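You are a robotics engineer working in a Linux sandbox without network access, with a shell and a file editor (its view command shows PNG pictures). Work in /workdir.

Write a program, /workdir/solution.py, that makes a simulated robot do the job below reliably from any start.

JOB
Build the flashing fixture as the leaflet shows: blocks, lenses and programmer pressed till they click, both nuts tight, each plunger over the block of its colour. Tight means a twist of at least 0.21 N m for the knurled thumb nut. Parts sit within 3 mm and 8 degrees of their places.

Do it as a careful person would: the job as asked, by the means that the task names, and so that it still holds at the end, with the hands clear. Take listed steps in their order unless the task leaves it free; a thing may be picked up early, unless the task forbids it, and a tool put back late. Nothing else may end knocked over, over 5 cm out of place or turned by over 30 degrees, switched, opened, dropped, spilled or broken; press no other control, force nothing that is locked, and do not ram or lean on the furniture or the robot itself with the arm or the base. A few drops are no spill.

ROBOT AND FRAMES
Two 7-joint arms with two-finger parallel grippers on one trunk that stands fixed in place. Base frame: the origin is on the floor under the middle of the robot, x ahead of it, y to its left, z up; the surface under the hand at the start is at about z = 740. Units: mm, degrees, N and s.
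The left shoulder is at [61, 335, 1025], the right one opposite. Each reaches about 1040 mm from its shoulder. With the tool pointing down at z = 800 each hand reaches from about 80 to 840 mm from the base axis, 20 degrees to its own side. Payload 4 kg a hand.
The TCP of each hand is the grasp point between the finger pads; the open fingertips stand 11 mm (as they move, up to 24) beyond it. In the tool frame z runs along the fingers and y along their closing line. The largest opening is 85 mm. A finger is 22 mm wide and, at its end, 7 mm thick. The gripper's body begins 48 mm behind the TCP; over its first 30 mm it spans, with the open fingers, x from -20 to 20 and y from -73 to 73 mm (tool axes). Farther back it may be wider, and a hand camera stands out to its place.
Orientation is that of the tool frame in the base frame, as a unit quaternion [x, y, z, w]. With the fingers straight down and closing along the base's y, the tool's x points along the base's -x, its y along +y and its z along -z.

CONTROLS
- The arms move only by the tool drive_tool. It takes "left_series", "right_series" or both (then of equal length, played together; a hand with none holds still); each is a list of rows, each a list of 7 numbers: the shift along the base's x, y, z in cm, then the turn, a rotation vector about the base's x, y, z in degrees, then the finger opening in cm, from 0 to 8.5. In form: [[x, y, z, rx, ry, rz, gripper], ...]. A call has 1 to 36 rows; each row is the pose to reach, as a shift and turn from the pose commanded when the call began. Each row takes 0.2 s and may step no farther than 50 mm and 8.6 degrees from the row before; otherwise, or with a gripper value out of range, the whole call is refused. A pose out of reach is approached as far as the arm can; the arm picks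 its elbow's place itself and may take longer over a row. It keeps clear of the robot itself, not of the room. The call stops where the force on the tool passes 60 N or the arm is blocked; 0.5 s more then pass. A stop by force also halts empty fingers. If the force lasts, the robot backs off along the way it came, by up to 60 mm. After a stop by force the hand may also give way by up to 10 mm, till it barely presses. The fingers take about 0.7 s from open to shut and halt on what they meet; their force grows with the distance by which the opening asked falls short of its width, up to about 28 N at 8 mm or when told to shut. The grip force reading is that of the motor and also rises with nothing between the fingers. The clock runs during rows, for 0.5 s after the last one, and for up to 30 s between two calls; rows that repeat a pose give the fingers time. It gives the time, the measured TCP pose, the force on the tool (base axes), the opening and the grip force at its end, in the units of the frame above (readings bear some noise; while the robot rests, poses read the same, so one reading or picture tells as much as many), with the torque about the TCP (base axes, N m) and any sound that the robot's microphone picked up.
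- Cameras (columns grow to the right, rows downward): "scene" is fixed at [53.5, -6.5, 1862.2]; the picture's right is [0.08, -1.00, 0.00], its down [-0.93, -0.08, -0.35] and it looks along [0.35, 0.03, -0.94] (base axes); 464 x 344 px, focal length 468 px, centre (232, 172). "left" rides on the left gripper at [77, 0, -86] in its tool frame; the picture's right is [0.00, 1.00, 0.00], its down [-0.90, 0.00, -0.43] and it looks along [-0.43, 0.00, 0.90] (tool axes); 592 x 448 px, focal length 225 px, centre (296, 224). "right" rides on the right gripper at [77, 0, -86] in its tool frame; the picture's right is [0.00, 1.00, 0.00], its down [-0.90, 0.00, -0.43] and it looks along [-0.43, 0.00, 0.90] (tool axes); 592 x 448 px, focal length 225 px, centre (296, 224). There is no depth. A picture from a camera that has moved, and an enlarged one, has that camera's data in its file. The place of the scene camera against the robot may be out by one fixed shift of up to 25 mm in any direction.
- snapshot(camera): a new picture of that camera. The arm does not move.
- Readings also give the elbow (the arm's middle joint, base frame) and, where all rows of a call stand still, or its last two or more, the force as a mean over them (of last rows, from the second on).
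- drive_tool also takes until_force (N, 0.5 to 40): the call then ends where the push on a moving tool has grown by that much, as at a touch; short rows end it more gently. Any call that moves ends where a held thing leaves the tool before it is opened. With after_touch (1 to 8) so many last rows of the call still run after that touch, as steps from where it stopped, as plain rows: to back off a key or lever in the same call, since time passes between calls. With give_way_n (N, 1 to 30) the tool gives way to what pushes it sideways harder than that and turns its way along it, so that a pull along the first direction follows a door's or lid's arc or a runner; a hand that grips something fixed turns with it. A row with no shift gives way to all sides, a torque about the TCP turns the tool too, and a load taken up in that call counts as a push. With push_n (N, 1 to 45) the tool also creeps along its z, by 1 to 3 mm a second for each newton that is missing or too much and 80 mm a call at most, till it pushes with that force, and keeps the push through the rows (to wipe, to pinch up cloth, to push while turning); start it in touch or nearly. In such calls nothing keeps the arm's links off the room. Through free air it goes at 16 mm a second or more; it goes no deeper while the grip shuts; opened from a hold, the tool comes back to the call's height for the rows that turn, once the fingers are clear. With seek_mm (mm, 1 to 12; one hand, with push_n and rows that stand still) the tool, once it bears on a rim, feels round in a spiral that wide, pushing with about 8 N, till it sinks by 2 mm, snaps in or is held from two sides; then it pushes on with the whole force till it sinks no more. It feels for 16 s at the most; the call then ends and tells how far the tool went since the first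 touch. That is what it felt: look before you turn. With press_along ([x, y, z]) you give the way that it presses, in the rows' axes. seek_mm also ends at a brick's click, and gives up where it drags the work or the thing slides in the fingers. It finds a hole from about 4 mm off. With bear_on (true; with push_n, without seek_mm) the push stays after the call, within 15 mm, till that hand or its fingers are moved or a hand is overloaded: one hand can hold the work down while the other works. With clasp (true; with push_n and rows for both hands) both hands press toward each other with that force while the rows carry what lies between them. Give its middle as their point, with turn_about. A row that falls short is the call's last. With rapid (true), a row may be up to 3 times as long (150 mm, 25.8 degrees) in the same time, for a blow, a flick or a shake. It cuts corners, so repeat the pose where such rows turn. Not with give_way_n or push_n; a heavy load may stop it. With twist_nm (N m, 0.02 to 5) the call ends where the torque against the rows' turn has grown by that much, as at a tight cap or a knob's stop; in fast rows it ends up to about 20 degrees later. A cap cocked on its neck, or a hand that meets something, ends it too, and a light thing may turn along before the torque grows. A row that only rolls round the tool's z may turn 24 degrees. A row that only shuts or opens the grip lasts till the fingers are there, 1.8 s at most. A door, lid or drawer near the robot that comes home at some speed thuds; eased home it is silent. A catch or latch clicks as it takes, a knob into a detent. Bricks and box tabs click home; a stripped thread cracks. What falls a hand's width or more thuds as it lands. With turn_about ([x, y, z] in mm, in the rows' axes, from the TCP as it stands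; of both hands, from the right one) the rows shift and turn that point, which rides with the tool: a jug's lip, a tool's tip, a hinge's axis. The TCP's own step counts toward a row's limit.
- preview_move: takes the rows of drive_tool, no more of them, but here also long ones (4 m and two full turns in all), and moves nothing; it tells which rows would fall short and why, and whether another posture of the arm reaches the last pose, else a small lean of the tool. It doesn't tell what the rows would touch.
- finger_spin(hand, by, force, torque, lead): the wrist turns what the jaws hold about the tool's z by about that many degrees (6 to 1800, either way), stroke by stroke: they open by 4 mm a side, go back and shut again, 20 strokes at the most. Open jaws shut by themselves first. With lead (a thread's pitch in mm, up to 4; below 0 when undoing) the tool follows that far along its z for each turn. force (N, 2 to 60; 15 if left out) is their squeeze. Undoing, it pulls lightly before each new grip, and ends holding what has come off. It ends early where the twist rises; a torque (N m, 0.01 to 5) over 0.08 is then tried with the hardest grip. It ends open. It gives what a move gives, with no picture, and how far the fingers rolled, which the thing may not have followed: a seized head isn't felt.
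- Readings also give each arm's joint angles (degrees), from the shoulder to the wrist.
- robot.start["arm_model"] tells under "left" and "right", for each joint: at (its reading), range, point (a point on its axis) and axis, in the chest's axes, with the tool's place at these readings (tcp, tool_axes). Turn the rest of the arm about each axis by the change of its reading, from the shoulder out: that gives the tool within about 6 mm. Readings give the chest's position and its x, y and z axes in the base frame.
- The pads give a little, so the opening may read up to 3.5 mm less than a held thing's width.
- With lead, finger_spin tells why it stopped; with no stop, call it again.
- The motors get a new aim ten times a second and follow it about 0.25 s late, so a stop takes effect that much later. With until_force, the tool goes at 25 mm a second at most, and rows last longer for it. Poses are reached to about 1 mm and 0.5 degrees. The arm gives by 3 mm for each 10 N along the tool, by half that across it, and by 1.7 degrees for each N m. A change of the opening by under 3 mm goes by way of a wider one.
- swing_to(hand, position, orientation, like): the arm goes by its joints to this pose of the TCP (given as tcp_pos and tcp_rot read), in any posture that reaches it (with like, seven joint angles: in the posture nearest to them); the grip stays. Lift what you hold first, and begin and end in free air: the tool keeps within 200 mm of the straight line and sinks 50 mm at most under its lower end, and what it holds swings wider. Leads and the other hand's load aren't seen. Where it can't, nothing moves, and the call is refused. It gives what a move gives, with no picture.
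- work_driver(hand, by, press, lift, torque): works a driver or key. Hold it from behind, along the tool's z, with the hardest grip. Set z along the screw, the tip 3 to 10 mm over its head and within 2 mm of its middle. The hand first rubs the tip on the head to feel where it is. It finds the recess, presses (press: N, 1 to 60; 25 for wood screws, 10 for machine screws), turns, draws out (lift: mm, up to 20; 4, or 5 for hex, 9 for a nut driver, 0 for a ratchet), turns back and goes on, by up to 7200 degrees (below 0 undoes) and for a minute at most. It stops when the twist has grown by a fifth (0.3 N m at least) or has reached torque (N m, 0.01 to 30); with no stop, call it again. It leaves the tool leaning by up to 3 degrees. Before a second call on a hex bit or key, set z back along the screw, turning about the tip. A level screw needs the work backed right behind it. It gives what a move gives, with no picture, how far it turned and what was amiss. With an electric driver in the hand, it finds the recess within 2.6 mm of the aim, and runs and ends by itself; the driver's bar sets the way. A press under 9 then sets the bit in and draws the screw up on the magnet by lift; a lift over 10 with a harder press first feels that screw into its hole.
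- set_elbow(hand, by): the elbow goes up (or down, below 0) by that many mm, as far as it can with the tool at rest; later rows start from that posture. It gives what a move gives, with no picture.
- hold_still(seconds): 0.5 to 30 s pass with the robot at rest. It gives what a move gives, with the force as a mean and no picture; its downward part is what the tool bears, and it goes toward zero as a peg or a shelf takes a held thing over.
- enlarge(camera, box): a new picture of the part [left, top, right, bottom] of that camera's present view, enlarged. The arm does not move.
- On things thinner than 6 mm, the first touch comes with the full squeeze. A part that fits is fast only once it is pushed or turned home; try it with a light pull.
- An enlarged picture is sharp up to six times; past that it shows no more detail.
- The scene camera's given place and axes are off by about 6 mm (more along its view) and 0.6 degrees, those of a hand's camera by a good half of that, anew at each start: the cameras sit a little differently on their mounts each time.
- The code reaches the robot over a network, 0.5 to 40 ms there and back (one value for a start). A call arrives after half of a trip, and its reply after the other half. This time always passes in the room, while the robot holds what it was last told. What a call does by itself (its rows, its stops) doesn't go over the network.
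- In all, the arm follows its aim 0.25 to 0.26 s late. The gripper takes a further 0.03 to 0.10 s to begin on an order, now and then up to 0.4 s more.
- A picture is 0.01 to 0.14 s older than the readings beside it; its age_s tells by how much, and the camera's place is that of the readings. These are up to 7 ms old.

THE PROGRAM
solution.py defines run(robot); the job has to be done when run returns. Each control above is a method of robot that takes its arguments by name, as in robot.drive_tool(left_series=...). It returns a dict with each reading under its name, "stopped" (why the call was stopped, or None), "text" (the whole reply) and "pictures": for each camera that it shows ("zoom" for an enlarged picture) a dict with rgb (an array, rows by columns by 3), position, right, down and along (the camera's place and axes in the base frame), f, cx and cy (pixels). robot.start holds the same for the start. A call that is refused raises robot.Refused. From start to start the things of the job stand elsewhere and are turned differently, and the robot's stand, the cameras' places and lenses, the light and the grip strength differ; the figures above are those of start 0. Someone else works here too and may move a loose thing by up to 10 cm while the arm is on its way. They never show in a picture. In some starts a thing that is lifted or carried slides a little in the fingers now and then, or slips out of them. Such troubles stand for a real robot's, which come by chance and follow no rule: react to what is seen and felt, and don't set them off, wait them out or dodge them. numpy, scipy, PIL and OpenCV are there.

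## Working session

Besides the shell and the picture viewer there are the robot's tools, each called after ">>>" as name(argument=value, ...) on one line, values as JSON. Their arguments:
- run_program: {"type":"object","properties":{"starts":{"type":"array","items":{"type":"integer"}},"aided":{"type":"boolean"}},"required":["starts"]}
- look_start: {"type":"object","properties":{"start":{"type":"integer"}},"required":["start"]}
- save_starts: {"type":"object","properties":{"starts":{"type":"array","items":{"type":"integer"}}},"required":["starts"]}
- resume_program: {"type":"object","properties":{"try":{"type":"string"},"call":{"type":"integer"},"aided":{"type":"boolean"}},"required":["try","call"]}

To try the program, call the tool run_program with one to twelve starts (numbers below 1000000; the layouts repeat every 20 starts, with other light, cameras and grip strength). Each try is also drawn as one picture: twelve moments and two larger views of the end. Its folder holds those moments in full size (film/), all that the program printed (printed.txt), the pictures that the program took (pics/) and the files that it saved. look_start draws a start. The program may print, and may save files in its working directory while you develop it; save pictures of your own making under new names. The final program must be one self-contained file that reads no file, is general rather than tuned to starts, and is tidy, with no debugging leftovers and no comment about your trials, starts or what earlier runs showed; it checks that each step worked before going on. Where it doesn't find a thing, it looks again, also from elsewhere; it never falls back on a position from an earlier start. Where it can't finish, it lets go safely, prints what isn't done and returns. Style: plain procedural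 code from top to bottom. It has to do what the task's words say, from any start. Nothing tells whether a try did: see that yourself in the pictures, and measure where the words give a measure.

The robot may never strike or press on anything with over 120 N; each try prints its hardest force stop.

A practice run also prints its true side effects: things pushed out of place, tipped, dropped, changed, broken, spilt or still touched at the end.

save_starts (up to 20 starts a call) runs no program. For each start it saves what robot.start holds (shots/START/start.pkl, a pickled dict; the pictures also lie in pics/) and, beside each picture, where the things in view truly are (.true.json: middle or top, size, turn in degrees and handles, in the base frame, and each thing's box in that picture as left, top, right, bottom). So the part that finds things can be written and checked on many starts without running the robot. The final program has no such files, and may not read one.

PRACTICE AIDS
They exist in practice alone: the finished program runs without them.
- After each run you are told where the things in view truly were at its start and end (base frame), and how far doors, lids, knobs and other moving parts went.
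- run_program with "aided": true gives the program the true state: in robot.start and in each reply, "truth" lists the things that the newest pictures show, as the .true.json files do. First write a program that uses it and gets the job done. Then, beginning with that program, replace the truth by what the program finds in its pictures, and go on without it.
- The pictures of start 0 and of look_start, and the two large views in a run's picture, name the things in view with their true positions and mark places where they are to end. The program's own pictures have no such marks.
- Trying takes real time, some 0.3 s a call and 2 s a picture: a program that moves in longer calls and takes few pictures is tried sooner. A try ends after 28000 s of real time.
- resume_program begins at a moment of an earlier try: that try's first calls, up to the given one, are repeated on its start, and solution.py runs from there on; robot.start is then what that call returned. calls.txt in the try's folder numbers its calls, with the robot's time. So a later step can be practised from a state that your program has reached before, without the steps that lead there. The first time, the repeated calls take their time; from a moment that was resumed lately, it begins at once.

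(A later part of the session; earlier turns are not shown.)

```bash
cd /workdir; cat src/c_vision.py; cat src/e_search.py
```

```text
# ---------------------------------------------------------------- fitting shapes to pictures

def project(picture, points):
    """Pixel coordinates of points in the base frame; a pixel's middle is at a whole number."""
    local = (np.asarray(points, float) - picture["eye"][:3, 3]) @ picture["eye"][:3, :3]
    return picture["centre"] + picture["f"] * local[..., :2] / np.maximum(local[..., 2:], 1.0)


def on_level(picture, pixels, z):
    """The points at height z that these pixels show."""
    flat = (np.asarray(pixels, float) - picture["centre"]) / picture["f"]
    rays = flat @ picture["eye"][:3, :2].T + picture["eye"][:3, 2]
    return picture["eye"][:3, 3] + rays * (z - picture["eye"][2, 3]) / np.minimum(rays[..., 2:], -0.05)


def sample(image, pixels):
    pixels = np.asarray(pixels, np.float32)
    return cv2.remap(image, pixels[..., 0], pixels[..., 1], cv2.INTER_LINEAR, borderMode=cv2.BORDER_REPLICATE)


def scale_at(picture, point):
    """Pixels to a millimetre at a point."""
    return picture["f"] / max((point - picture["eye"][:3, 3]) @ picture["eye"][:3, 2], 1.0)


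def middle_of(thing, pose=None):
    return apply(thing["pose"] if pose is None else pose, thing["middle"])


def in_sight(eye, points, subject, screens=()):
    """Whether each point can be seen from the eye, past the screens and all things but the subject."""
    screens = [*screens] + [(thing["solids"], thing["pose"], middle_of(thing), thing["radius"])
                            for thing in things if thing is not subject and thing["pose"] is not None]
    seen, rays = np.ones(len(points), bool), unit(points - eye)
    for solids, pose, middle, radius in screens:
        near = seen & (((middle - eye) ** 2).sum() - (rays @ (middle - eye)) ** 2 < radius ** 2)
        if near.any():
            back = inverse(pose)
            seen[near] = ~hidden_by(solids, apply(back, eye), apply(back, points[near]), -0.4)
    return seen


def in_view(picture, points, subject=None):
    """Whether each point lies in the picture, hidden neither by the hand nor by any thing but the subject."""
    pixels = project(picture, points)
    seen = ((pixels > 3) & (pixels < np.array(picture["image"].shape[1::-1]) - 4)).all(1)
    fingers = (finger_solids(picture["gap"]), picture["tool"], picture["tool"][:3, 3], 90)
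    seen[seen] = in_sight(picture["eye"][:3, 3], points[seen], subject, [fingers])
    return seen


def outline(shape, eye):
    """The edges of a shape that show from the eye, all in the shape's own frame."""
    edges = [shape["edges"]]
    for x, y, z, r, _, half, _ in shape["barrels"]:
        away = np.hypot(eye[0] - x, eye[1] - y)
        for side in (-1, 1) if away > 1.5 * r else ():
            a = np.arctan2(eye[1] - y, eye[0] - x) + side * np.arccos(r / away)
            foot = np.array([x + r * np.cos(a), y + r * np.sin(a), z])
            edges.append(line(foot - half * UP, foot + half * UP, 1.5))
    if "dome" in shape:
        r, z = shape["dome"]
        sight = eye - z * UP
        near = r / np.linalg.norm(sight)
        across = unit(np.cross(sight, (0.6, 0.8, 0.0)))
        axes = np.array([across, np.cross(unit(sight), across), unit(sight)])
        rim = circle(2 * r * np.sqrt(1 - near ** 2), r * near, spacing=1.0)
        rim = np.hstack([rim[:, :3] @ axes + z * UP, rim[:, 3:] @ axes])
        edges.append(rim[rim[:, 2] > z])
    edges = np.vstack(edges)
    return edges[~hidden_by(shape["solids"], eye, edges[:, :3])]


def drawn(shape, pose, picture):
    """Where a shape's edges should show: their points, pixels and normals, and the share in view."""
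    edges = outline(shape, apply(inverse(pose), picture["eye"][:3, 3]))
    points = apply(pose, edges[:, :3])
    pixels = project(picture, points)
    along = project(picture, points + 0.1 * edges[:, 3:] @ pose[:3, :3].T) - pixels
    useful = np.linalg.norm(along, axis=1) > 0.025 * scale_at(picture, pose[:3, 3])
    keep = useful & in_view(picture, points, shape)
    return points[keep], pixels[keep], unit(along[keep])[:, ::-1] * (1, -1), keep.sum() / max(useful.sum(), 1)


def edge_offsets(picture, pixels, normals, reach):
    """How far along each normal the likeliest edge lies, within reach pixels, and its contrast."""
    steps = np.arange(-np.ceil(reach) - 1.5, np.ceil(reach) + 1.6, 0.5)
    profile = sample(picture["image"], pixels[:, None] + steps[:, None] * normals[:, None])
    slope = np.linalg.norm(profile[:, 4:] - profile[:, :-4], axis=2)
    steps = steps[3:-3]
    left, middle, right = slope[:, :-2], slope[:, 1:-1], slope[:, 2:]
    peaks = (middle >= left) & (middle >= right)
    best = np.argmax(peaks * np.sqrt(middle) * np.exp(-(steps / reach) ** 2), axis=1)
    left, middle, right, peaks = (a[np.arange(len(best)), best] for a in (left, middle, right, peaks))
    fine = 0.25 * (right - left) / np.maximum(2 * middle - left - right, 1e-3)
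    return steps[best] + np.clip(fine, -0.25, 0.25), middle * peaks


def pull_on(picture, points, normals):
    """Pixels that each point moves along its normal for a millimetre along the base's axes."""
    axes = picture["eye"][:3, :3]
    local = (points - picture["eye"][:3, 3]) @ axes
    inward = -(normals * local[:, :2]).sum(1) / local[:, 2]
    return picture["f"] / local[:, 2:] * np.column_stack([normals, inward]) @ axes.T


def fit(shape, guess, pictures, slack, reaches=(2.5, 1.5, 0.8, 0.5), axes=np.eye(3)):
    """Moves a shape onto the edges in the pictures.

    slack is how far the guess may be out along and about the given axes; reaches are the
    distances in mm within which edges are looked for, round by round. Gives the pose, and the
    matrix that tells how firmly the edges fix it.
    """
    frame = np.kron(np.eye(2), axes)
    stiffness = frame @ np.diag(1 / np.square(slack)) @ frame.T
    pose, firmness = guess, np.zeros((6, 6))
    for reach in reaches:
        rows, offsets, weights, limits = [], [], [], []
        for picture in pictures:
            points, pixels, normals, _ = drawn(shape, pose, picture)
            if len(points) < 8:
                continue
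            limit = max(1.5, reach * scale_at(picture, pose[:3, 3]))
            offset, contrast = edge_offsets(picture, pixels, normals, limit)
            pull = pull_on(picture, points, normals)
            rows.append(np.hstack([pull, np.radians(np.cross(points - pose[:3, 3], pull))]))
            offsets.append(offset)
            weights.append(np.clip((contrast - picture["grain"]) / 20, 0, 1))
            limits.append(np.full(len(points), limit))
        if not rows:
            break
        rows, offsets, weights, limits = map(np.concatenate, (rows, offsets, weights, limits))
        step, so_far = np.zeros(6), between(guess, pose)
        for share in (0.8, 0.5, 0.3, 0.3):
            trust = weights / (1 + ((offsets - rows @ step) / (share * limits)) ** 2) ** 2
            firmness = (rows.T * trust / 4) @ rows
            step = np.linalg.solve(firmness + stiffness, (rows.T * trust / 4) @ offsets - stiffness @ so_far)
        pose = nudged(pose, step)
    return pose, firmness


def support(shape, pose, picture):
    """The share of a shape's edges that the picture bears out, and the share that is in view."""
    _, pixels, normals, share = drawn(shape, pose, picture)
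    if len(pixels) < 8:
        return 0.0, 0.0
    limit = max(1.0, 0.45 * scale_at(picture, pose[:3, 3]))
    offset, contrast = edge_offsets(picture, pixels, normals, limit)
    strength = np.clip((contrast - picture["grain"]) / 12, 0, 1)
    return float(np.mean(strength * (np.abs(offset) < limit))), share


# ---------------------------------------------------------------- looking for things

def thing_of(kind):
    return next(thing for thing in things if thing["kind"] == kind)


def name_of(thing):
    return f"{thing['paint']} {thing['kind']}" if thing["kind"] in ("block", "lens", "plunger") else thing["kind"]


def loose_parts():
    """The parts that are neither fitted nor in a hand."""
    return [thing for thing in things if "holds" in thing and not thing["fitted"]
            and all(robot_state[hand]["held"] is not thing for hand in HANDS)]


def hands_for(place):
    """The hands, the one that reaches a place more easily first; a busy one last."""
    return sorted(HANDS, key=lambda hand: abs(np.linalg.norm(place[:2] - robot_state[hand]["shoulder"][:2]) - 480)
                  + np.linalg.norm(place - aim(hand)[:3, 3]) / 4 + 500 * bool(robot_state[hand]["held"]))


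def lose(thing, places):
    """Notes that a thing is no longer where it was, and where to look for it first."""
    log("LOSE", name_of(thing), np.round(places), truth_error(thing, shift(*places[0]))) #DEV
    thing.update(pose=None, fitted=False, sure=False, places=list(places))


def overview(offset=0):
    """Pictures of the whole table from high up."""
    pictures = []
    for hand, side in zip(HANDS, (1, -1)):
        for x, y in ((360, 450), (360, 150), (620, 150), (620, 450), (860, 450), (860, 150)):
            pictures.append(look_down(hand, np.array([x - offset, side * (y + offset), TABLE]), 440, 250, square=True))
    return [picture for picture in pictures if picture]


def update_from(pictures):
    """Gives up the loose parts that the pictures don't show in their places, and looks in them for all lost ones."""
    for thing in loose_parts():
        if thing["pose"] is not None and max(support(thing, thing["pose"], picture)[1] for picture in pictures) > 0.85:
            views = showing(pictures, thing, thing["pose"])
            if rating(thing, settle_on(thing, thing["pose"], views), views) < 0.25:
                lose(thing, [middle_of(thing)])
    lost = [thing for thing in loose_parts() if thing["pose"] is None]
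    for thing in lost:
        if "surround" in thing:
            find_large(thing, pictures, 0.45)
    for any_way in (False, True):
        find_small([thing for thing in lost if "surround" not in thing], pictures, any_way)
    for thing in lost:
        thing["sure"] = False


def inspect(thing, place):
    """Looks closely at a place, from two sides, for a thing that may lie there any way up. True if it does."""
    pictures = []
    for hand in hands_for(place):
        if len(pictures) < 2:
            pictures += look_round(hand, place, 190 + thing["radius"], 40 + thing["radius"], 2, thing)
    if not pictures:
        return thing["pose"] is not None
    thing["pose"] = None
    if "surround" in thing:
        find_large(thing, pictures, 0.45)
    else:
        find_small([thing], pictures, True, thing["paint"])
    log("INSPECT", name_of(thing), len(pictures), thing["pose"] is not None and (thing["score"], tilt_of(thing["pose"]), truth_error(thing, thing["pose"]))) #DEV
    return thing["pose"] is not None


def spot(thing, pictures):
    """Inspects the likeliest places that the pictures show for a thing. True if it is at one of them."""
    if thing["pose"] is None and pictures:
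        update_from(pictures)
    if thing["pose"] is not None and inspect(thing, middle_of(thing)):
        return True
    return any(inspect(thing, place) for place in unexplained(thing, pictures)[:3])


def look_about(place, half_size):
    """A picture of the table round a place, by whichever hand gets there, in a list."""
    for hand in hands_for(place):
        picture = look_down(hand, np.array([*place[:2], TABLE]), 350, half_size)
        if picture:
            return [picture]
    return []


def search(thing, pictures=()):
    """Makes sure of a thing's pose: it looks where the thing seems to be, round its last places, then everywhere."""
    places = thing["places"] if thing["pose"] is None else [middle_of(thing)]
    thing["sure"] = (spot(thing, pictures)
                     or any(spot(thing, look_about(place, 160 + thing["radius"])) for place in places)
                     or spot(thing, overview(40)))
    thing["places"] = []
    log("SEARCH", name_of(thing), thing["sure"]) #DEV


def survey():
    """Finds all things on the table and calibrates the hand cameras on the base. True if the parts are all there."""
    for hand in HANDS:
        move(hand, at_height(aim(hand), TABLE + 350))
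    large = [thing_of(kind) for kind in ("base", "plate", "bar", "rack tray", "rail tray", "leaflet")]
    base, pictures = large[0], []
    for offset in (0, 70):
        pictures += overview(offset)
        for hand in HANDS:
            robot_state[hand]["grey"] = table_grey([picture for picture in pictures if picture["hand"] == hand])
        for thing in large:
            find_large(thing, pictures, 0.15 if thing["kind"] == "leaflet" else 0.4)
        log("LARGE", [round(thing.get("score", 0), 2) for thing in large]) #DEV
        if all(thing["pose"] is not None for thing in large):
            break
    if base["pose"] is None:
        return False
    for hand in HANDS[::-1]:
        calibrate(hand, base, look_round(hand, apply(base["pose"], DECK * UP), 270, 100, 4, base))
        log("CAL", hand, between(MOUNT, robot_state[hand]["mount"]), truth_error(base, base["pose"])) #DEV
    for picture in pictures:
        develop(picture)
    for thing in large[1:]:
        if thing["pose"] is not None:
            pose = fit(thing, thing["pose"], showing(pictures, thing, thing["pose"]), (4, 4, 0.5, 0.1, 0.1, 2))[0]
            thing["pose"] = grounded(thing, pose) if "holds" in thing else pose
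    find_table(pictures)
    find_small([thing for thing in loose_parts() if "surround" not in thing], pictures)
    log("SMALL", [(name_of(thing), round(thing.get("score", 0), 2)) for thing in loose_parts() if not thing["sure"]]) #DEV
    for thing in loose_parts():
        if thing["pose"] is None:
            search(thing, pictures)
    return all(thing["pose"] is not None for thing in loose_parts())
```

```bash
cd /workdir; cat src/c_zfinding.py
```

```text
# ---------------------------------------------------------------- finding things

PLAN, PLAN_STEP = ((100, 1200), (-850, 850)), 3.0


def painted(picture, paint):
    """The mask of the pixels that have this paint."""
    if "tones" not in picture:
        picture["tones"] = cv2.cvtColor(picture["image"] / robot_state[picture["hand"]]["grey"], cv2.COLOR_RGB2HSV)
    if paint not in picture:
        hue, tolerance, *ranges = PAINTS[paint]
        h, s, v = cv2.split(picture["tones"])
        picture[paint] = np.float32((np.abs((h - hue + 180) % 360 - 180) <= tolerance) & (s >= ranges[0])
                                    & (s <= ranges[1]) & (v >= ranges[2]) & (v <= ranges[3]))
    return picture[paint]


def table_grey(pictures):
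    """The colour that the bare table has in a camera's pictures."""
    pixels = np.vstack([picture["image"][::6, ::6].reshape(-1, 3) for picture in pictures])
    _, saturation, value = cv2.cvtColor(pixels[None], cv2.COLOR_RGB2HSV)[0].T
    return np.median(pixels[(saturation < 0.35) & (value > np.percentile(value, 35))], axis=0)


def rating(thing, pose, pictures):
    """How well the pictures that show the place bear the thing out there, from 0 to 1."""
    total, weight = 0.0, 1e-6
    coat = apply(pose, thing["coat"])
    for picture in pictures:
        edges, share = support(thing, pose, picture)
        seen = in_view(picture, coat, thing)
        if seen.any():
            paint = sample(painted(picture, thing["paint"]), project(picture, coat[seen])[None]).mean()
            total += share ** 2 * edges * min(1.0, paint / 0.7)
            weight += share ** 2
    return total / max(weight, 0.1)


def showing(pictures, thing, pose):
    """The pictures in whose frame a thing at this pose lies, wholly or in part."""
    middle = middle_of(thing, pose)
    return [picture for picture in pictures
            if (np.abs(project(picture, middle) - np.array(picture["image"].shape[1::-1]) / 2)
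                < np.array(picture["image"].shape[1::-1]) / 2 + 0.6 * thing["radius"] * scale_at(picture, middle)).all()]


def coarse(picture, point):
    """A copy of the picture at about a pixel to the mm at a point, with its edges sorted by direction."""
    factor = min(1.0, round(1.1 / scale_at(picture, point), 1) or 0.1)
    if factor not in picture["copies"]:
        image = cv2.resize(picture["image"], None, fx=factor, fy=factor, interpolation=cv2.INTER_AREA)
        image = cv2.GaussianBlur(image, (0, 0), 0.4 if factor > 0.7 else 0.8)
        du, dv = (cv2.Sobel(image, cv2.CV_32F, i, 1 - i) / 4 for i in (1, 0))
        uu, uv, vv = (du * du).sum(2), (du * dv).sum(2), (dv * dv).sum(2)
        size = np.sqrt(uu + vv)
        strength = np.maximum(size - picture["grain"] / 2, 0) / (size + 12)
        layers = [strength * ((np.cos(a) ** 2 * uu + np.sin(2 * a) * uv + np.sin(a) ** 2 * vv) / (size ** 2 + 1)) ** 4
                  for a in np.arange(12) * np.pi / 12]
        picture["copies"][factor] = dict(tool=picture["tool"], eye=picture["eye"], gap=picture["gap"], image=image,
                                         layers=np.float32(layers), f=picture["f"] * factor,
                                         centre=(picture["centre"] + 0.5) * factor - 0.5)
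    return picture["copies"][factor]


def slide(thing, pose, picture, reach):
    """Slides a thing's edges over the picture by up to reach mm; gives the best match and the pose there."""
    middle = middle_of(thing, pose)
    small = coarse(picture, middle)
    _, pixels, normals, share = drawn(thing, pose, small)
    if len(pixels) < 8:
        return 0.0, pose
    half = int(reach * scale_at(small, middle)) + 1
    kinds = np.round(np.arctan2(normals[:, 1], normals[:, 0]) * 12 / np.pi).astype(int) % 12
    match = sum(cv2.getRectSubPix(small["layers"][kind], (2 * half + 1,) * 2, tuple(pixel))
                for kind, pixel in zip(kinds, pixels.tolist())) / len(pixels)
    _, best, _, place = cv2.minMaxLoc(match)
    moved = on_level(small, project(small, middle) + place - half, middle[2])
    return best * min(1.0, 2 * share), shift(*(moved - middle)) @ pose


def plan_view(pictures, paint, z):
    """The table from above at height z: the share of the pictures in which each spot has the paint."""
    spots = np.stack(np.meshgrid(np.arange(*PLAN[0], PLAN_STEP), np.arange(*PLAN[1], PLAN_STEP), z), -1)[:, :, 0]
    total, count = np.zeros((2,) + spots.shape[:2], np.float32)
    for picture in pictures:
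        pixels = project(picture, spots)
        inside = ((pixels > 0) & (pixels < picture["image"].shape[1::-1])).all(2)
        total += inside * sample(painted(picture, paint), pixels)
        count += inside
    return total / np.maximum(count, 1)


def plan_cells(points):
    return (points[..., :2] - (PLAN[0][0], PLAN[1][0])) / PLAN_STEP


def find_table(pictures):
    """Notes for each spot of the plan view how far inside the table's edge it lies."""
    bare = np.uint8(plan_view(pictures, "table", TABLE) > 0.5)
    for thing in things:
        if thing["pose"] is not None:
            cv2.fillConvexPoly(bare, cv2.convexHull(np.int32(plan_cells(apply(thing["pose"], thing["skin"])))), 1)
    _, labels, boxes, _ = cv2.connectedComponentsWithStats(cv2.morphologyEx(bare, cv2.MORPH_OPEN, np.ones((5, 5))))
    cells = np.argwhere(labels == 1 + np.argmax(boxes[1:, 4]))[:, ::-1]
    table = cv2.fillConvexPoly(np.zeros(bare.shape, np.float32), cv2.convexHull(np.int32(cells)), 1)
    robot_state["table"] = cv2.distanceTransform(np.uint8(table), cv2.DIST_L2, 5) * PLAN_STEP


def from_edge(points):
    """How far points lie inside the table's edge."""
    return sample(robot_state["table"], plan_cells(points))


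def likely_places(thing, pictures, z, count=4):
    """The poses at height z in which a thing's coat has its paint and its surround has not."""
    view = cv2.GaussianBlur(plan_view(pictures, thing["paint"], z + thing["coat"][0, 2]), (0, 0), 0.6)
    half = int(np.linalg.norm(thing["surround"][:, :2], axis=1).max() / PLAN_STEP) + 1
    best, yaws = np.zeros((2,) + view.shape)
    for yaw in range(-90, 90, 2):
        kernel = np.zeros((2 * half + 1,) * 2, np.float32)
        for points, sign in ((thing["coat"], 1), (thing["surround"][:, :3], -1)):
            cells = np.round(apply(turn(z=yaw), points) / PLAN_STEP + half).astype(int)
            np.add.at(kernel, (cells[:, 1], cells[:, 0]), sign / len(points))
        match = cv2.filter2D(view, -1, kernel, borderType=cv2.BORDER_CONSTANT)
        yaws[match > best] = yaw
        best = np.maximum(best, match)
    poses = []
    for _ in range(count):
        column, row = cv2.minMaxLoc(best)[3]
        poses.append(shift(PLAN[0][0] + column * PLAN_STEP, PLAN[1][0] + row * PLAN_STEP, z) @ turn(z=yaws[row, column]))
        cv2.circle(best, (column, row), 20, 0, -1)
    return poses


def accent(thing, pose, pictures):
    """How much red there is where the base has its red socket; it tells the base's two ends apart."""
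    if thing["kind"] != "base":
        return 0.0
    points = apply(pose, skin(box(40, 40, DECK + 5, DECK + 6, SOCKETS["red"]), 2))
    return max([sample(painted(picture, "red"), project(picture, points)[None]).mean() for picture in pictures] + [0])


def find_large(thing, pictures, least):
    """Looks for a large thing by its outline, and notes its pose if the pictures bear it out.

    The plate and the bar lie on their rails as a rule; if they aren't found there, they may lie lower or aslant.
    """
    flat, aslant = (8, 8, 0.5, 0.1, 0.1, 4), (8, 8, 4, 3, 2, 4)
    best = (0.0, None)
    for z, slack in ((16, flat), (0, flat), (4, flat), (9, aslant)) if "holds" in thing else ((0, flat),):
        for place in likely_places(thing, pictures, TABLE + z) if best[0] < 0.65 else ():
            for guess in (place, place @ turn(z=180)):
                views = showing(pictures, thing, guess)
                pose = fit(thing, guess, views, slack, (8, 5, 3, 2, 1.2, 0.8))[0]
                score = rating(thing, pose, views) * (1 + accent(thing, pose, views))
                best = (score, pose) if score > best[0] + 0.03 else best
    if best[0] > least:
        pose = grounded(thing, best[1]) if "holds" in thing else best[1]
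        thing.update(pose=pose, score=best[0], sure=best[0] > 0.65 and tilt_of(pose) < 0.5)


def base_in(picture, base):
    """The base's pose as one picture has it, and how firmly; no firmness at all where the picture doesn't bear it out."""
    for guess in (base["pose"], *(shift(z=z) @ base["pose"] @ turn(z=yaw) for yaw in (0, -2, 2) for z in (0, -8, 8))):
        guess = guess if guess is base["pose"] else slide(base, guess, picture, 25)[1]
        pose, firmness = fit(base, guess, [picture], (4, 4, 4, 1, 1, 2), (4, 2.5, 1.5, 1, 0.6, 0.5))
        edges, share = support(base, pose, picture)
        if edges > 0.7 or share < 0.3:
            break
    return pose, firmness * (edges > 0.7 and share > 0.3)


def calibrate(base, pictures):
    """Finds how the hand cameras sit on their mounts, and where the base is, from many views of the base."""
    for _ in range(3):
        system = np.diag(1 / np.square([10, 10, 0.1, 0.1, 0.1, 5] + [4, 4, 5, 0.4, 0.4, 0.4] * 2))
        sums = -system @ np.r_[0, 0, base["pose"][2, 3] - TABLE, 0, 0, 0,
                               np.ravel([between(MOUNT, robot_state[hand]["mount"]) for hand in HANDS])]
        for picture in showing(pictures, base, base["pose"]):
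            pose, firmness = base_in(picture, base)
            axes = picture["tool"][:3, :3]
            lever = np.radians(np.cross(axes.T, pose[:3, 3] - picture["eye"][:3, 3])).T
            mount = -np.block([[axes, lever], [0 * axes, axes]])
            rows = np.hstack([np.eye(6)] + [mount * (picture["hand"] == hand) for hand in HANDS])
            system += rows.T @ firmness @ rows
            sums += rows.T @ firmness @ between(base["pose"], pose)
        steps = np.linalg.solve(system, sums).reshape(3, 6)
        base["pose"] = nudged(base["pose"], steps[0])
        for hand, step in zip(HANDS, steps[1:]):
            robot_state[hand]["mount"] = nudged(robot_state[hand]["mount"], step)
        for picture in pictures:
            develop(picture)


def ground(points, subject, least_width=0):
    """The height of the flat top that lies next below each point."""
    level = np.full(len(points), TABLE)
    for thing in things:
        if thing is not subject and thing["pose"] is not None and "surround" in thing:
            local = apply(inverse(thing["pose"]), points)
            for solid in thing["solids"]:
                top = thing["pose"][2, 3] + solid[2] + solid[5]
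                if 2 * min(solid[3:5]) >= least_width:
                    over = (np.abs(local[:, :2] - solid[:2]) < solid[3:5]).all(1) & (points[:, 2] > top - 3)
                    level[over] = np.maximum(level[over], top)
    return level


def tilt_of(pose):
    return angle(pose[:3, 2], UP)


def grounded(thing, pose):
    """The pose set exactly on what is below it and in one of the thing's rests, where it is nearly so."""
    for *tilt, _ in thing["rests"]:
        wanted = tilt_of(turn(*tilt))
        if wanted in (0, 180) and abs(tilt_of(pose) - wanted) < 3.5:
            axis = UP * np.sign(pose[2, 2])
            levelled = turn(*unit(np.cross(pose[:3, 2], axis)) * angle(pose[:3, 2], axis))
            pose = shift(*middle_of(thing, pose)) @ levelled @ shift(*-middle_of(thing, pose)) @ pose
    points = apply(pose, thing["skin"])
    space = (points[:, 2] - ground(points, thing, 8)).min() - max(thing["skin"][:, 2].min(), 0) * (pose[2, 2] > 0.99)
    return shift(z=-space) @ pose if abs(space) < 2.5 else pose


def silhouette(thing, picture, grow):
    """The mask of the pixels that a thing's solids, grown by some mm, cover."""
    mask = np.zeros(picture["image"].shape[:2], np.uint8)
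    signs = np.array([(i, j, k) for i in (-1, 1) for j in (-1, 1) for k in (-1, 1)])
    for solid in thing["solids"][1 if "tray" in thing["kind"] else 0:]:
        grown = np.add(solid, (0, 0, 0, grow, grow, grow, 0))
        points = creases(grown, 4)[:, :3] if solid[6] else grown[:3] + signs * grown[3:6]
        pixels = np.clip(project(picture, apply(thing["pose"], points)), -9000, 9000)
        cv2.fillConvexPoly(mask, cv2.convexHull(np.int32(np.round(pixels))), 1)
    return mask


def patches(picture, paint=None):
    """The patches of a picture that stand out from the table and that no known thing explains.

    What has the given paint also counts where it lies on a large thing of another colour.
    """
    scale = scale_at(picture, on_level(picture, np.array(picture["image"].shape[1::-1]) / 2, TABLE))
    background = cv2.medianBlur(picture["rgb"], min(2 * int(30 * scale) + 1, 201)) + np.float32(12)
    strange = (np.abs(np.log((picture["image"] + 12) / background)).max(2) > 0.27).astype(np.uint8)
    strange[from_edge(on_level(picture, np.moveaxis(np.indices(strange.shape)[::-1], 0, -1), TABLE)) < 7] = 0
    for thing in things:
        if thing["pose"] is not None:
            on_top = painted(picture, paint) if paint not in (None, thing["paint"]) and "surround" in thing else 0
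            strange[silhouette(thing, picture, 3) > on_top] = 0
    strange = cv2.morphologyEx(strange, cv2.MORPH_OPEN, np.ones((int(2 * scale) + 1,) * 2, np.uint8))
    joined = cv2.morphologyEx(strange, cv2.MORPH_CLOSE, np.ones((int(6 * scale) + 1,) * 2, np.uint8))
    count, labels, boxes, _ = cv2.connectedComponentsWithStats(joined)
    return [np.argwhere((labels == label) & (strange > 0))[:, ::-1]
            for label in range(1, count) if 50 < boxes[label, 4] / scale ** 2 < 9000]


def resting(thing, picture, pixel, any_way):
    """The poses in which a thing might rest with its middle at this pixel."""
    poses, heights = [], TABLE + np.arange(0, 104, 2.0)
    for *tilt, period in thing["rests"] if any_way else thing["rests"][:thing.get("usual", 1)]:
        points = apply(turn(*tilt), thing["skin"] - thing["middle"])
        foot = points[points[:, 2] < points[:, 2].min() + 0.2].mean(0)
        middles = on_level(picture, pixel, heights[:, None] - foot[2])
        for yaw in range(0, max(period, 1), 12):
            levels = ground(middles + apply(turn(z=yaw), foot), thing, 20)
            for level in np.unique(levels[np.abs(levels - heights) < 1.5].round())[-2:]:
                place = on_level(picture, pixel, level - foot[2])
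                poses.append(shift(*place) @ turn(z=yaw) @ turn(*tilt) @ shift(*-thing["middle"]))
    return poses


def settle_on(thing, guess, pictures):
    """Fits a loose thing, which may lean a little, to the pictures."""
    pose = grounded(thing, fit(thing, guess, pictures, (4, 4, 1.5, 3, 3, 10), (2.5, 1.5, 1.0, 0.7))[0])
    lean = 0.05 if abs(pose[2, 2]) > 0.9999 else 1.0
    return fit(thing, pose, pictures, (2, 2, 0.1, lean, lean, 4), (0.8, 0.5))[0]


def painted_part(thing, picture, patch):
    """The spots on the table that a patch's pixels with the thing's paint show, and their area."""
    if thing["kind"] != "nut":
        patch = patch[painted(picture, thing["paint"])[patch[:, 1], patch[:, 0]] > 0]
    spots = on_level(picture, patch, TABLE + 12)
    return spots, len(spots) and len(spots) / scale_at(picture, spots.mean(0)) ** 2


def candidates(thing, picture, patch, any_way):
    """The best matches of a thing in a patch of a picture, each with its pose."""
    spots, area = painted_part(thing, picture, patch)
    if area < 25:
        return []
    low, high = spots.min(0), spots.max(0)
    pixel = project(picture, (low + high) / 2)
    reach = (high - low).max() / 2 + thing["radius"] * 0.7
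    matches = [slide(thing, pose, picture, reach) for pose in resting(thing, picture, pixel, any_way)]
    return sorted(matches, key=lambda match: -match[0])[:6 if any_way else 3]


def find_small(wanted, pictures, any_way=False, paint=None):
    """Looks for small things in the pictures and notes the poses of those that it finds."""
    for _ in range(3):
        missing = [thing for thing in wanted if thing["pose"] is None]
        sorts = {(thing["kind"], thing["paint"]): thing for thing in missing}
        sightings = []
        for picture in pictures if missing else ():
            for patch in patches(picture, paint):
                for sort, thing in sorts.items():
                    for match, guess in candidates(thing, picture, patch, any_way):
                        if match > 0.15 and rating(thing, guess, [picture]) > 0.1:
                            views = showing(pictures, thing, guess)
                            pose = settle_on(thing, guess, views)
                            sightings.append((rating(thing, pose, views), sort, pose))
        for score, sort, pose in sorted(sightings, key=lambda sighting: -sighting[0]):
            thing = next((t for t in missing if t["pose"] is None and (t["kind"], t["paint"]) == sort), None)
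            if score > 0.42 and thing and not crowded(thing, pose):
                thing.update(pose=pose, score=score, sure=score > 0.6 and tilt_of(pose) < 0.5)
        if all(thing["pose"] is None for thing in missing):
            break


def unexplained(thing, pictures):
    """The places where the pictures show something unknown with the thing's paint, the likeliest first."""
    places = []
    for paint, weight in ((None, 10), (thing["paint"], 1)):
        for picture in pictures:
            for patch in patches(picture, paint):
                spots, area = painted_part(thing, picture, patch)
                if area > 25:
                    place = np.median(spots, axis=0)
                    same = next((other for other in places if np.linalg.norm(other[1] - place) < 30), None)
                    places += [] if same else [[0.0, place]]
                    (same or places[-1])[0] += weight * min(area, 300)
    return [place for _, place in sorted(places, key=lambda item: -item[0])]


def crowded(thing, pose):
    """Whether a thing at this pose would lie inside another."""
    points = apply(pose, thing["skin"] * 0.7 + thing["middle"] * 0.3)
    return any((distance_to(other["solids"], apply(inverse(other["pose"]), points)) < 0).mean() > 0.25
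               for other in things if other is not thing and other["pose"] is not None)
```

```bash
cd /workdir; cat src/d_arm.py
```

```text
# ---------------------------------------------------------------- the arms

HANDS = ("left", "right")
DOWN = turn(y=180)
MOUNT = shift(76.5, 0, -85.8) @ turn(y=-25.5) @ turn(z=90)
UPPER_ARM, FOREARM, WRIST = 421.0, 314.5, 309.5
GIVE = np.array([0.15, 0.15, 0.3])

robot_state = {}


def call(control, **arguments):
    reply = getattr(robot_state["robot"], control)(**arguments)
    if "left_tcp_pos" in reply:
        robot_state["reading"] = reply
        robot_state["heard"] += str(reply.get("heard", ""))
    return reply


def reading(hand, name):
    return np.array(robot_state["reading"][f"{hand}_{name}"], float)


def measured(hand):
    pose = shift(*reading(hand, "tcp_pos"))
    pose[:3, :3] = Rotation.from_quat(reading(hand, "tcp_rot")).as_matrix()
    return pose


def connect(robot):
    robot_state.update(robot=robot, reading=robot.start, heard="")
    things[:] = [dict(SHAPES[kind], kind=kind, paint=paint, pose=None, fitted=False, sure=False, places=[])
                 for kind, paint in KIT]
    for hand in HANDS:
        shoulder = np.add(robot.start["chest position"], robot.start["arm_model"][hand]["point"][0])
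        shoulder[2] = robot.start["chest position"][2] + robot.start["arm_model"][hand]["point"][1][2]
        robot_state[hand] = dict(aim=measured(hand), samples=1, gap=85.0, mount=MOUNT, shoulder=shoulder,
                                 held=None, grip=None, failed=[])


def aim(hand):
    """The pose that the hand was last told to take."""
    return robot_state[hand]["aim"]


def forget_aim(hand):
    """Takes the aim from the readings; the hand stands off it by what the arm gives under the force."""
    pose = measured(hand)
    robot_state[hand].update(aim=pose @ shift(*-GIVE * (reading(hand, "force") @ pose[:3, :3])), samples=0)


def note_pose(hand):
    """Refines what is known of the aim by the pose of a hand that rests in free air."""
    arm = robot_state[hand]
    arm["samples"] = min(arm["samples"] + 1, 4)
    arm["aim"] = nudged(arm["aim"], between(arm["aim"], measured(hand)) / arm["samples"])


def rows_for(hand, poses, gap):
    steps = [between(aim(hand), pose) for pose in poses]
    return {f"{hand}_series": [[*map(float, step[:3] / 10), *map(float, step[3:]), float(gap) / 10] for step in steps]}


def drive(hand, poses, gap=None, **options):
    """Plays the poses as rows, in as many calls as it takes; ends early where a call is stopped."""
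    arm = robot_state[hand]
    arm["gap"] = arm["gap"] if gap is None else float(np.clip(gap, 0, 85))
    poses = list(poses)
    while True:
        count = 1
        while count < min(36, len(poses)) and np.linalg.norm(between(arm["aim"], poses[count])[3:]) < 165:
            count += 1
        reply = call("drive_tool", **rows_for(hand, poses[:count], arm["gap"]), **options)
        arm["aim"], poses = poses[count - 1], poses[count:]
        if reply["stopped"] or "out of reach" in reply["text"] or not arrived(hand, arm["aim"], 15):
            forget_aim(hand)
            return reply
        if not poses:
            return reply


def straight(start, end, step=40.0):
    whole = between(start, end)
    count = int(np.ceil(max(np.linalg.norm(whole[:3]) / step, np.linalg.norm(whole[3:]) / 7.5, 0.5)))
    return [nudged(start, whole * k / count) for k in range(1, count + 1)]


def move(hand, goal, step=40.0, gap=None, **options):
    return drive(hand, straight(aim(hand), goal, step), gap, **options)


def set_gap(hand, gap):
    return drive(hand, [aim(hand)] * 2, gap)


def arrived(hand, goal, within):
    return np.abs(between(goal, measured(hand))).max() < within


def strain(hand, pose):
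    """How near the arm comes to a joint's end in this pose, elbow up: 0 is at ease, over 1 too near."""
    x_axis, y_axis, z_axis = pose[:3, :3].T
    span = pose[:3, 3] - WRIST * z_axis - robot_state[hand]["shoulder"]
    length = np.linalg.norm(span)
    if not 255 < length < 733 or span[0] < 60:
        return 9.0
    elbow_axis = unit([-span[1], span[0], 0])
    along = (UPPER_ARM ** 2 - FOREARM ** 2 + length ** 2) / (2 * length)
    elbow = (along * span + np.sqrt(UPPER_ARM ** 2 - along ** 2) * np.cross(span, elbow_axis)) / length
    forearm = (span - elbow) / FOREARM
    wrist_axis = np.cross(forearm, z_axis)
    wrist_axis = unit(wrist_axis * np.sign(wrist_axis @ elbow_axis + 1e-9) + 0.03 * elbow_axis)
    roll = np.degrees(np.arctan2(wrist_axis @ x_axis, -wrist_axis @ y_axis))
    return max(0.0, (length - 620) / 108, (340 - length) / 75, (angle(forearm, z_axis) - 85) / 28,
               (abs(roll) - 100) / 62, (angle(wrist_axis, elbow_axis) - 45) / 33)


def bearing(hand, point):
    return heading(point - robot_state[hand]["shoulder"])


def lean_of(pose):
    """The rotation vector that takes a tool pointing down to this one's slant."""
    return unit(np.cross(-UP, pose[:3, 2])) * angle(-UP, pose[:3, 2])


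def tool_pose(hand, point, roll=0.0, lean=(0.0, 0.0, 0.0)):
    """The tool at a point; with no roll, its camera is on the side away from the shoulder."""
    slant = turn(*lean)
    wrist = point + WRIST * slant[:3, 2]
    return shift(*point) @ slant @ turn(z=bearing(hand, wrist) + roll + 180) @ DOWN


def roll_of(hand, pose):
    unrolled = tool_pose(hand, pose[:3, 3], 0, lean_of(pose))
    return -heading(unrolled[:3, :3].T @ pose[:3, 0])


def glide(hand, start, end):
    """Poses along a straight line, turning the way that keeps the wrist off its stop."""
    ends = [np.array([*pose[:3, 3], roll_of(hand, pose), *lean_of(pose)]) for pose in (start, end)]
    count = len(straight(start, end))
    while True:
        blends = np.linspace(ends[0], ends[1], count + 1)
        poses = [tool_pose(hand, b[:3], b[3], b[4:]) for b in blends]
        sharpest = max(np.linalg.norm(between(a, b)[3:]) for a, b in zip(poses, poses[1:]))
        if sharpest < 8:
            return poses[1:]
        count = max(count + 1, int(count * min(sharpest / 7.5, 3)))


def at_height(pose, z):
    return shift(z=z - pose[2, 3]) @ pose


def cloud(*ignore):
    """Points on everything that is known to stand on the table."""
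    clouds = [apply(thing["pose"], thing["skin"]) for thing in things
              if thing["pose"] is not None and all(thing is not other for other in ignore)]
    return np.vstack(clouds + [np.zeros((0, 3))])


def clearance(solids, pose, points, enough=30.0):
    """The room between solids at a pose and the points or the table, as far as it matters."""
    solids = np.array(solids)
    slant = pose[2, :3]
    sideways = np.where(solids[:, 6], solids[:, 3] * np.hypot(*slant[:2]), solids[:, 3:5] @ np.abs(slant[:2]))
    room = min(enough, (pose[2, 3] + solids[:, :3] @ slant - sideways - solids[:, 5] * abs(slant[2])).min() - TABLE)
    local = apply(inverse(pose), points)
    low, high = solids[:, :3] - solids[:, 3:6] - enough, solids[:, :3] + solids[:, 3:6] + enough
    local = local[((local > low.min(0)) & (local < high.max(0))).all(1)]
    for solid, a, b in zip(solids, low, high):
        near = local[((local > a) & (local < b)).all(1)]
        if len(near):
            room = min(room, distance_to([solid], near).min())
    return room


def hand_room(hand, pose, points, gap=None, enough=30.0):
    """The room round a hand and what it holds."""
    arm = robot_state[hand]
    gap = reading(hand, "finger_gap") if gap is None else gap
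    room = clearance(finger_solids(float(gap)) + WRIST_SOLIDS, pose, points, enough)
    if arm["held"]:
        room = min(room, clearance(arm["held"]["solids"], pose @ arm["grip"], points, enough))
    return room


def reachable(hand, poses):
    """Asks the robot whether the hand can pass through the poses."""
    poses = poses[::-1][::max(1, -(-len(poses) // 36))][::-1]
    try:
        return "short" not in call("preview_move", **rows_for(hand, poses, robot_state[hand]["gap"]))["text"]
    except robot_state["robot"].Refused:
        return True


def ways_between(hand, start, goal):
    """Corners for a way from one pose to another: low and direct ones first, then ones by a pose drawn at random."""
    low, high = sorted((start[2, 3], goal[2, 3]))
    for z in [high] + [z for z in TABLE + np.array([100, 140, 185, 230, 290, 350]) if z > low + 15]:
        yield [at_height(start, z), at_height(goal, z)]
        if z < high:
            yield [at_height(pose, max(z, pose[2, 3])) for pose in (start, goal)]
    chance = np.random.default_rng(0)
    for _ in range(400):
        point = (start[:3, 3] + goal[:3, 3]) / 2 + chance.normal(0, 130, 3)
        hub = tool_pose(hand, np.array([*point[:2], TABLE + chance.uniform(130, 330)]), chance.uniform(-70, 70))
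        yield [shift(z=chance.uniform(0, max(hub[2, 3] - start[2, 3], 0))) @ start, hub,
               shift(z=chance.uniform(0, max(hub[2, 3] - goal[2, 3], 0))) @ goal]


def route(hand, goal):
    """The poses of a free way to the goal that the arm can follow. None if there is none."""
    start = aim(hand)
    points = cloud(robot_state[hand]["held"])
    allowed = max(1.0, strain(hand, start), strain(hand, goal)) + 0.08
    needed = min(20.0, hand_room(hand, start, points) - 2, hand_room(hand, goal, points) - 2)
    for corners in ways_between(hand, start, goal):
        if any(strain(hand, corner) > allowed for corner in corners):
            continue
        poses, last = [], start
        for corner in corners + [goal]:
            if np.abs(between(last, corner)).max() > 0.01:
                poses += poses[-1:] + glide(hand, last, corner)
                last = corner
        if all(strain(hand, p) < allowed for p in poses) and all(hand_room(hand, p, points) > needed for p in poses):
            return poses + [goal]
    return None


def raise_elbow(hand):
    """Brings the elbow back up where it has swung aside."""
    shoulder = robot_state[hand]["shoulder"]
    span = unit(aim(hand)[:3, 3] - WRIST * aim(hand)[:3, 2] - shoulder)
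    elbow = reading(hand, "elbow") - shoulder
    if angle(elbow - span * (elbow @ span), UP - span * span[2]) > 30:
        call("set_elbow", hand=hand, by=200)
        forget_aim(hand)


def park_pose(hand):
    shoulder = robot_state[hand]["shoulder"]
    return tool_pose(hand, shoulder + (230, 330 * np.sign(shoulder[1]), 30))


def travel(hand, goal, gap=None):
    """Takes a hand to the goal through free air, the other hand out of its way. True if it got there."""
    other = HANDS[hand == "left"]
    if apart(aim(other), park_pose(other)) > 30:
        drive(other, route(other, park_pose(other)) or straight(aim(other), aim(other)))
    for _ in range(3):
        poses = route(hand, goal)
        if poses is None:
            return False
        if drive(hand, poses, gap)["stopped"]:
            return False
        if arrived(hand, goal, 8):
            raise_elbow(hand)
            return True
        call("set_elbow", hand=hand, by=200)
        forget_aim(hand)
    return False


# ---------------------------------------------------------------- taking pictures

def take_picture(hand, points, margin=0.0):
    """A picture from the hand's camera, enlarged to show these points and a margin in mm round them."""
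    tool, camera = measured(hand), robot_state["robot"].start["pictures"][hand]
    full = np.array(camera["rgb"].shape[1::-1], float)
    view = dict(eye=tool @ robot_state[hand]["mount"], f=camera["f"], centre=full / 2)
    pixels = np.clip(project(view, np.atleast_2d(points)), 0, full)
    pad = margin * scale_at(view, np.atleast_2d(points).mean(0))
    size = full * np.clip(((np.ptp(pixels, axis=0) + 2 * pad) / full).max(), 1 / 6, 0.99)
    corner = np.clip((pixels.min(0) + pixels.max(0) - size) / 2, 0, full - size)
    zoom = call("enlarge", camera=hand, box=[*map(float, corner), *map(float, corner + size)])["pictures"]["zoom"]
    axes = Rotation.from_matrix(np.array([zoom["right"], zoom["down"], zoom["along"]]).T).as_matrix()
    tool[:3, :3] = axes @ MOUNT[:3, :3].T
    picture = dict(hand=hand, tool=tool, f=zoom["f"], centre=np.array([zoom["cx"], zoom["cy"]]) - 0.5,
                   rgb=np.ascontiguousarray(zoom["rgb"], np.uint8), gap=float(reading(hand, "finger_gap")))
    return develop(picture)


def develop(picture):
    """Adds what the fitting needs: the camera's pose, a smoothed image and its grain."""
    image = cv2.GaussianBlur(picture["rgb"].astype(np.float32), (0, 0), 0.9)
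    picture.update(eye=picture["tool"] @ robot_state[picture["hand"]]["mount"], image=image, copies={},
                   grain=2 * float(np.median(np.linalg.norm(image[:, 2:] - image[:, :-2], axis=2))))
    return picture


def settle(hand):
    call("hold_still", seconds=0.5)
    note_pose(hand)


def view_pose(hand, target, distance, roll, lean):
    """The tool's pose that puts its camera at a distance from the target, looking along the tool's z."""
    pose = tool_pose(hand, target, roll, lean)
    for _ in range(3):
        point = target - pose[:3, :3] @ (MOUNT[:3, 3] + (0, 0, distance))
        pose = tool_pose(hand, point, roll, lean)
    return pose


def look_down(hand, target, distance, half_size, square=False):
    """A picture of the table round the target, from as nearly overhead as the hand can get; or None.

    If square, the picture's sides run along the table's.
    """
    points, outward = cloud(robot_state[hand]["held"]), turn(z=bearing(hand, target))[:3, 1]
    views = []
    for slant in (0, 10, 20) if square else (0, 10, 20, 30, 42, -12, -25):
        for roll in [-bearing(hand, target)] if square else range(-120, 121, 30):
            pose = view_pose(hand, target, distance, roll, -slant * outward)
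            if strain(hand, pose) < 0.9:
                views.append((abs(slant) / 10 + strain(hand, pose) + abs(roll - roll_of(hand, aim(hand))) / 150, pose))
    free = (pose for _, pose in sorted(views, key=lambda view: view[0]) if hand_room(hand, pose, points) > 22)
    for _, pose in zip(range(3), free):
        if travel(hand, pose):
            settle(hand)
            corners = np.array([(i, j, 0) for i in (-1, 1) for j in (-1, 1)]) * (0.72 * half_size, half_size, 0)
            return take_picture(hand, target + corners @ pose[:3, :3].T)
    return None


def look_round(hand, target, distance, margin, count, subject=None):
    """Pictures of a place, one from overhead and the others from the slants that differ most."""
    points, outward = cloud(robot_state[hand]["held"]), turn(z=bearing(hand, target))[:3, :3]
    poses = [view_pose(hand, target, distance, roll, outward @ (x, y, 0))
             for x in (-25, 0, 25) for y in (-32, -12, 0, 18) for roll in (-60, 0, 60)]
    poses = [pose for pose in poses if strain(hand, pose) < 0.85 and hand_room(hand, pose, points) > 22
             and in_sight(apply(pose, MOUNT[:3, 3]), target[None] + 6 * UP, subject)[0]]
    pictures = []
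    while poses and len(pictures) < count:
        worth = [min([angle(pose[:3, 2], seen["tool"][:3, 2]) + count / 12 * angle(pose[:3, 1], seen["tool"][:3, 1])
                      for seen in pictures] or [-angle(pose[:3, 2], -UP)]) - 12 * strain(hand, pose)
                 - np.linalg.norm(between(aim(hand), pose)[3:]) / 5 for pose in poses]
        if travel(hand, poses.pop(int(np.argmax(worth)))):
            settle(hand)
            pictures.append(take_picture(hand, target, margin))
    return pictures
```

```bash
cd /workdir; cat src/e_planning.py
```

```text
# ---------------------------------------------------------------- planning how to take and set a part

HOVER = 65.0


def twins(thing, pose):
    """The poses in which a thing is just as it is in this one."""
    if not thing["period"]:
        pose = pose @ turn(z=heading(pose[2, :2]))
    poses = [pose @ turn(z=yaw) for yaw in range(0, 360, thing["period"] or 15)]
    if thing.get("flips") and angle(pose[:3, 2], UP) > 30:
        poses += [twin @ shift(z=2 * thing["middle"][2]) @ turn(x=180) for twin in poses]
    return poses


def grips(thing):
    """Ways to hold a thing, in families of like slant.

    Each is a cost, the thing's pose in the tool's frame, and its width between the fingers.
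    """
    families = []
    for rank, (yaw, width, low, high) in enumerate(thing["holds"]):
        band, tip, fingers = np.outer(np.linspace(low, high, 41), UP), fingertip_reach(width), finger_solids(width + 1)
        for pitch in (0, *(sign * slant for slant in (12, 24, 35, 45, 55, 67, 79, 90, 112, 135) for sign in (-1, 1))):
            ways = []
            for price, aside, bite in ((0, 0, 6), (1.5, -6.5, 6), (1.5, 6.5, 6)) + ((2, 0, 3),) * (abs(pitch) > 50):
                for height in np.arange(high + 2, max(low + 1, high - 14), -1.5):
                    grip = inverse(shift(z=height) @ turn(z=yaw) @ DOWN @ turn(y=pitch) @ shift(aside, 0, bite - tip))
                    touching = apply(grip, band)
                    contact = (high - low) * ((np.abs(touching[:, 0]) < 10.5) & (touching[:, 2] < tip)).mean()
                    if contact > 4 and distance_to(fingers, apply(grip, thing["skin"])).min() > 0:
                        ways.append((rank + price + 12 / contact + abs(touching[20, 0]) / 30, grip, width))
            families += [sorted(ways, key=lambda way: way[0])] if ways else []
    return families


def effort_of(hand, pose, rise):
    """The cost of working in this pose and above it; infinite where the arm cannot."""
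    lean = angle(pose[:3, 2], -UP)
    if lean > 60 or abs(pose[2, 1]) > 0.55:
        return np.inf
    effort = max(strain(hand, pose), strain(hand, shift(z=rise) @ pose))
    if effort > 0.97:
        return np.inf
    failures = sum(np.abs(between(pose, failed)).max() < 20 for failed in robot_state[hand]["failed"])
    return 2 * effort ** 3 + lean / 50 + 4 * abs(pose[2, 1]) + abs(roll_of(hand, pose)) / 300 + 1.5 * failures


def squeeze_of(pose, width, gap, points):
    """The cost of the lack of room for the hand in this pose, with the fingers shut on a width and opened."""
    fingers = finger_solids(width) + finger_solids(gap)[1:]
    if clearance(fingers, pose, points[0], 1.5) < 0.9 or clearance(WRIST_SOLIDS, pose, points[1], 8) < 7:
        return np.inf
    return max(0.0, 5 / max(clearance(fingers, shift(z=4.5) @ pose, points[0], 5), 0.1) - 1)


def nearby(points, pose):
    """The points that the fingers may meet at a thing in this pose, and those that the wrist may."""
    distance = np.linalg.norm(points[:, :2] - pose[:2, 3], axis=1)
    return points[distance < 125], points[(distance < 360) & (points[:, 2] > TABLE + 12)]


def stances(hand, poses, grip, rise):
    """Those of a thing's poses in which the arm can work with this grip, with their costs, cheapest first."""
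    efforts = [(effort_of(hand, pose @ inverse(grip), rise), pose) for pose in poses]
    return sorted([effort for effort in efforts if effort[0] < np.inf], key=lambda effort: effort[0])


def best_stance(efforts, grip, width, points, choices, limit):
    """The cheapest of the stances below the limit, with room for the hand.

    Each choice is a cost, a height above the pose and an opening; the last needs the least room.
    Gives the cost, the thing's pose, the height and the opening.
    """
    best = (limit, None, 0.0, 0.0)
    for effort, pose in efforts:
        for cost, height, gap in choices[::-1] if effort < best[0] else ():
            total = effort + cost + squeeze_of(shift(z=height) @ pose @ inverse(grip), width, gap, points)
            if total == np.inf:
                break
            best = (total, pose, height, gap) if total < best[0] else best
    return best


def plan_move(thing, start, seat, hands=HANDS, limit=8.0):
    """The best way for one hand to take a thing from its start to a seat, or None."""
    points = cloud(thing)
    at_start, at_seat = nearby(points, start), nearby(points, seat["pose"])
    starts, ends = twins(thing, start), twins(thing, seat["pose"])
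    options = []
    for family in grips(thing):
        cost, grip, _ = family[0]
        for hand in hands if seat["way"] != "screw" or grip[2, 2] < -0.999 else ():
            takes = stances(hand, starts, grip, HOVER)
            puts = stances(hand, ends, grip, seat["depth"] + 15) if takes else []
            if puts:
                options.append((cost + takes[0][0] + puts[0][0], hand, family, takes, puts))
    plan = None
    for _, hand, family, takes, puts in sorted(options, key=lambda option: option[0]):
        for cost, grip, width in family:
            if cost + takes[0][0] + puts[0][0] > limit - (0.5 if plan else 0):
                break
            if seat["way"] == "screw" and abs(grip[0, 3]) > 0.1:
                continue
            openings = [(price, 0.0, width + extra) for price, extra in ((0, 16), (0.4, 10), (1.2, 6), (2, 4))]
            releases = [(height / 20, height, width + 7) for height in np.arange(0, seat["slide"] + 1, 3.0)]
            take, begin, _, gap = best_stance(takes, grip, width, at_start, openings, limit - cost - puts[0][0])
            if begin is not None:
                put, end, height, _ = best_stance(puts, grip, width, at_seat, releases, limit - cost - take)
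                if end is not None:
                    limit = cost + take + put
                    plan = dict(cost=limit, hand=hand, grip=grip, width=width, gap=gap, start=begin, end=end,
                                release=height, seat=seat)
    return plan


def free_spots(thing, count=4):
    """Roomy places on the table or the trays, within both arms' reach if it may be."""
    points = cloud(thing)
    points = points[points[:, 2] > TABLE + 5, :2]
    near = max(min(apply(other["pose"], other["skin"])[:, 0].min() for other in things[:3]) + 30, 330)
    spots = np.array([(x, y) for x in np.arange(near, 720, 20) for y in range(-400, 500, 20)])
    room = cKDTree(points).query(spots)[0] - np.linalg.norm(thing["skin"][:, :2] - thing["middle"][:2], axis=1).max()
    worth = np.minimum(room, 60) - np.linalg.norm(spots - (450, 0), axis=1) / 12 - 1000 * (room < 20)
    chosen = []
    for _ in range(count):
        best = spots[np.argmax(worth)]
        chosen += [np.array([*best, *ground(np.array([[*best, TABLE + 5]]), thing)])] if worth.max() > -500 else []
        worth[np.linalg.norm(spots - best, axis=1) < 110] = -1000
    return chosen


def lying(thing, spot, slant, yaw):
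    """The pose in which a thing rests on a spot with this slant."""
    pose = turn(z=yaw) @ slant @ shift(*-thing["middle"])
    return shift(*spot) @ shift(z=-apply(pose, thing["skin"])[:, 2].min()) @ pose


def resting_place(pose):
    return dict(pose=pose, depth=20, slide=0, way="rest")


def plan_relay(thing, seat):
    """A move to a free spot from where the thing can be taken to its seat or, failing that, be righted; or None."""
    spots = free_spots(thing)
    for rank, (*tilt, period) in enumerate(thing["rests"]):
        slant = turn(*tilt)
        if rank and not 60 < tilt_of(slant) < min(100, tilt_of(thing["pose"]) - 45):
            continue
        for spot in spots:
            plans = []
            for yaw in (180, 120, -120, 60, -60, 0) if tilt_of(slant) else (90,):
                pose = lying(thing, spot, slant, yaw)
                onward = dict(cost=0) if rank else plan_move(thing, pose, seat, limit=7)
                first = onward and plan_move(thing, thing["pose"], resting_place(pose), limit=14)
                plans += [dict(first, cost=onward["cost"] + first["cost"] / 2)] if first else []
            if plans:
                return min(plans, key=lambda plan: plan["cost"])
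    return None
```

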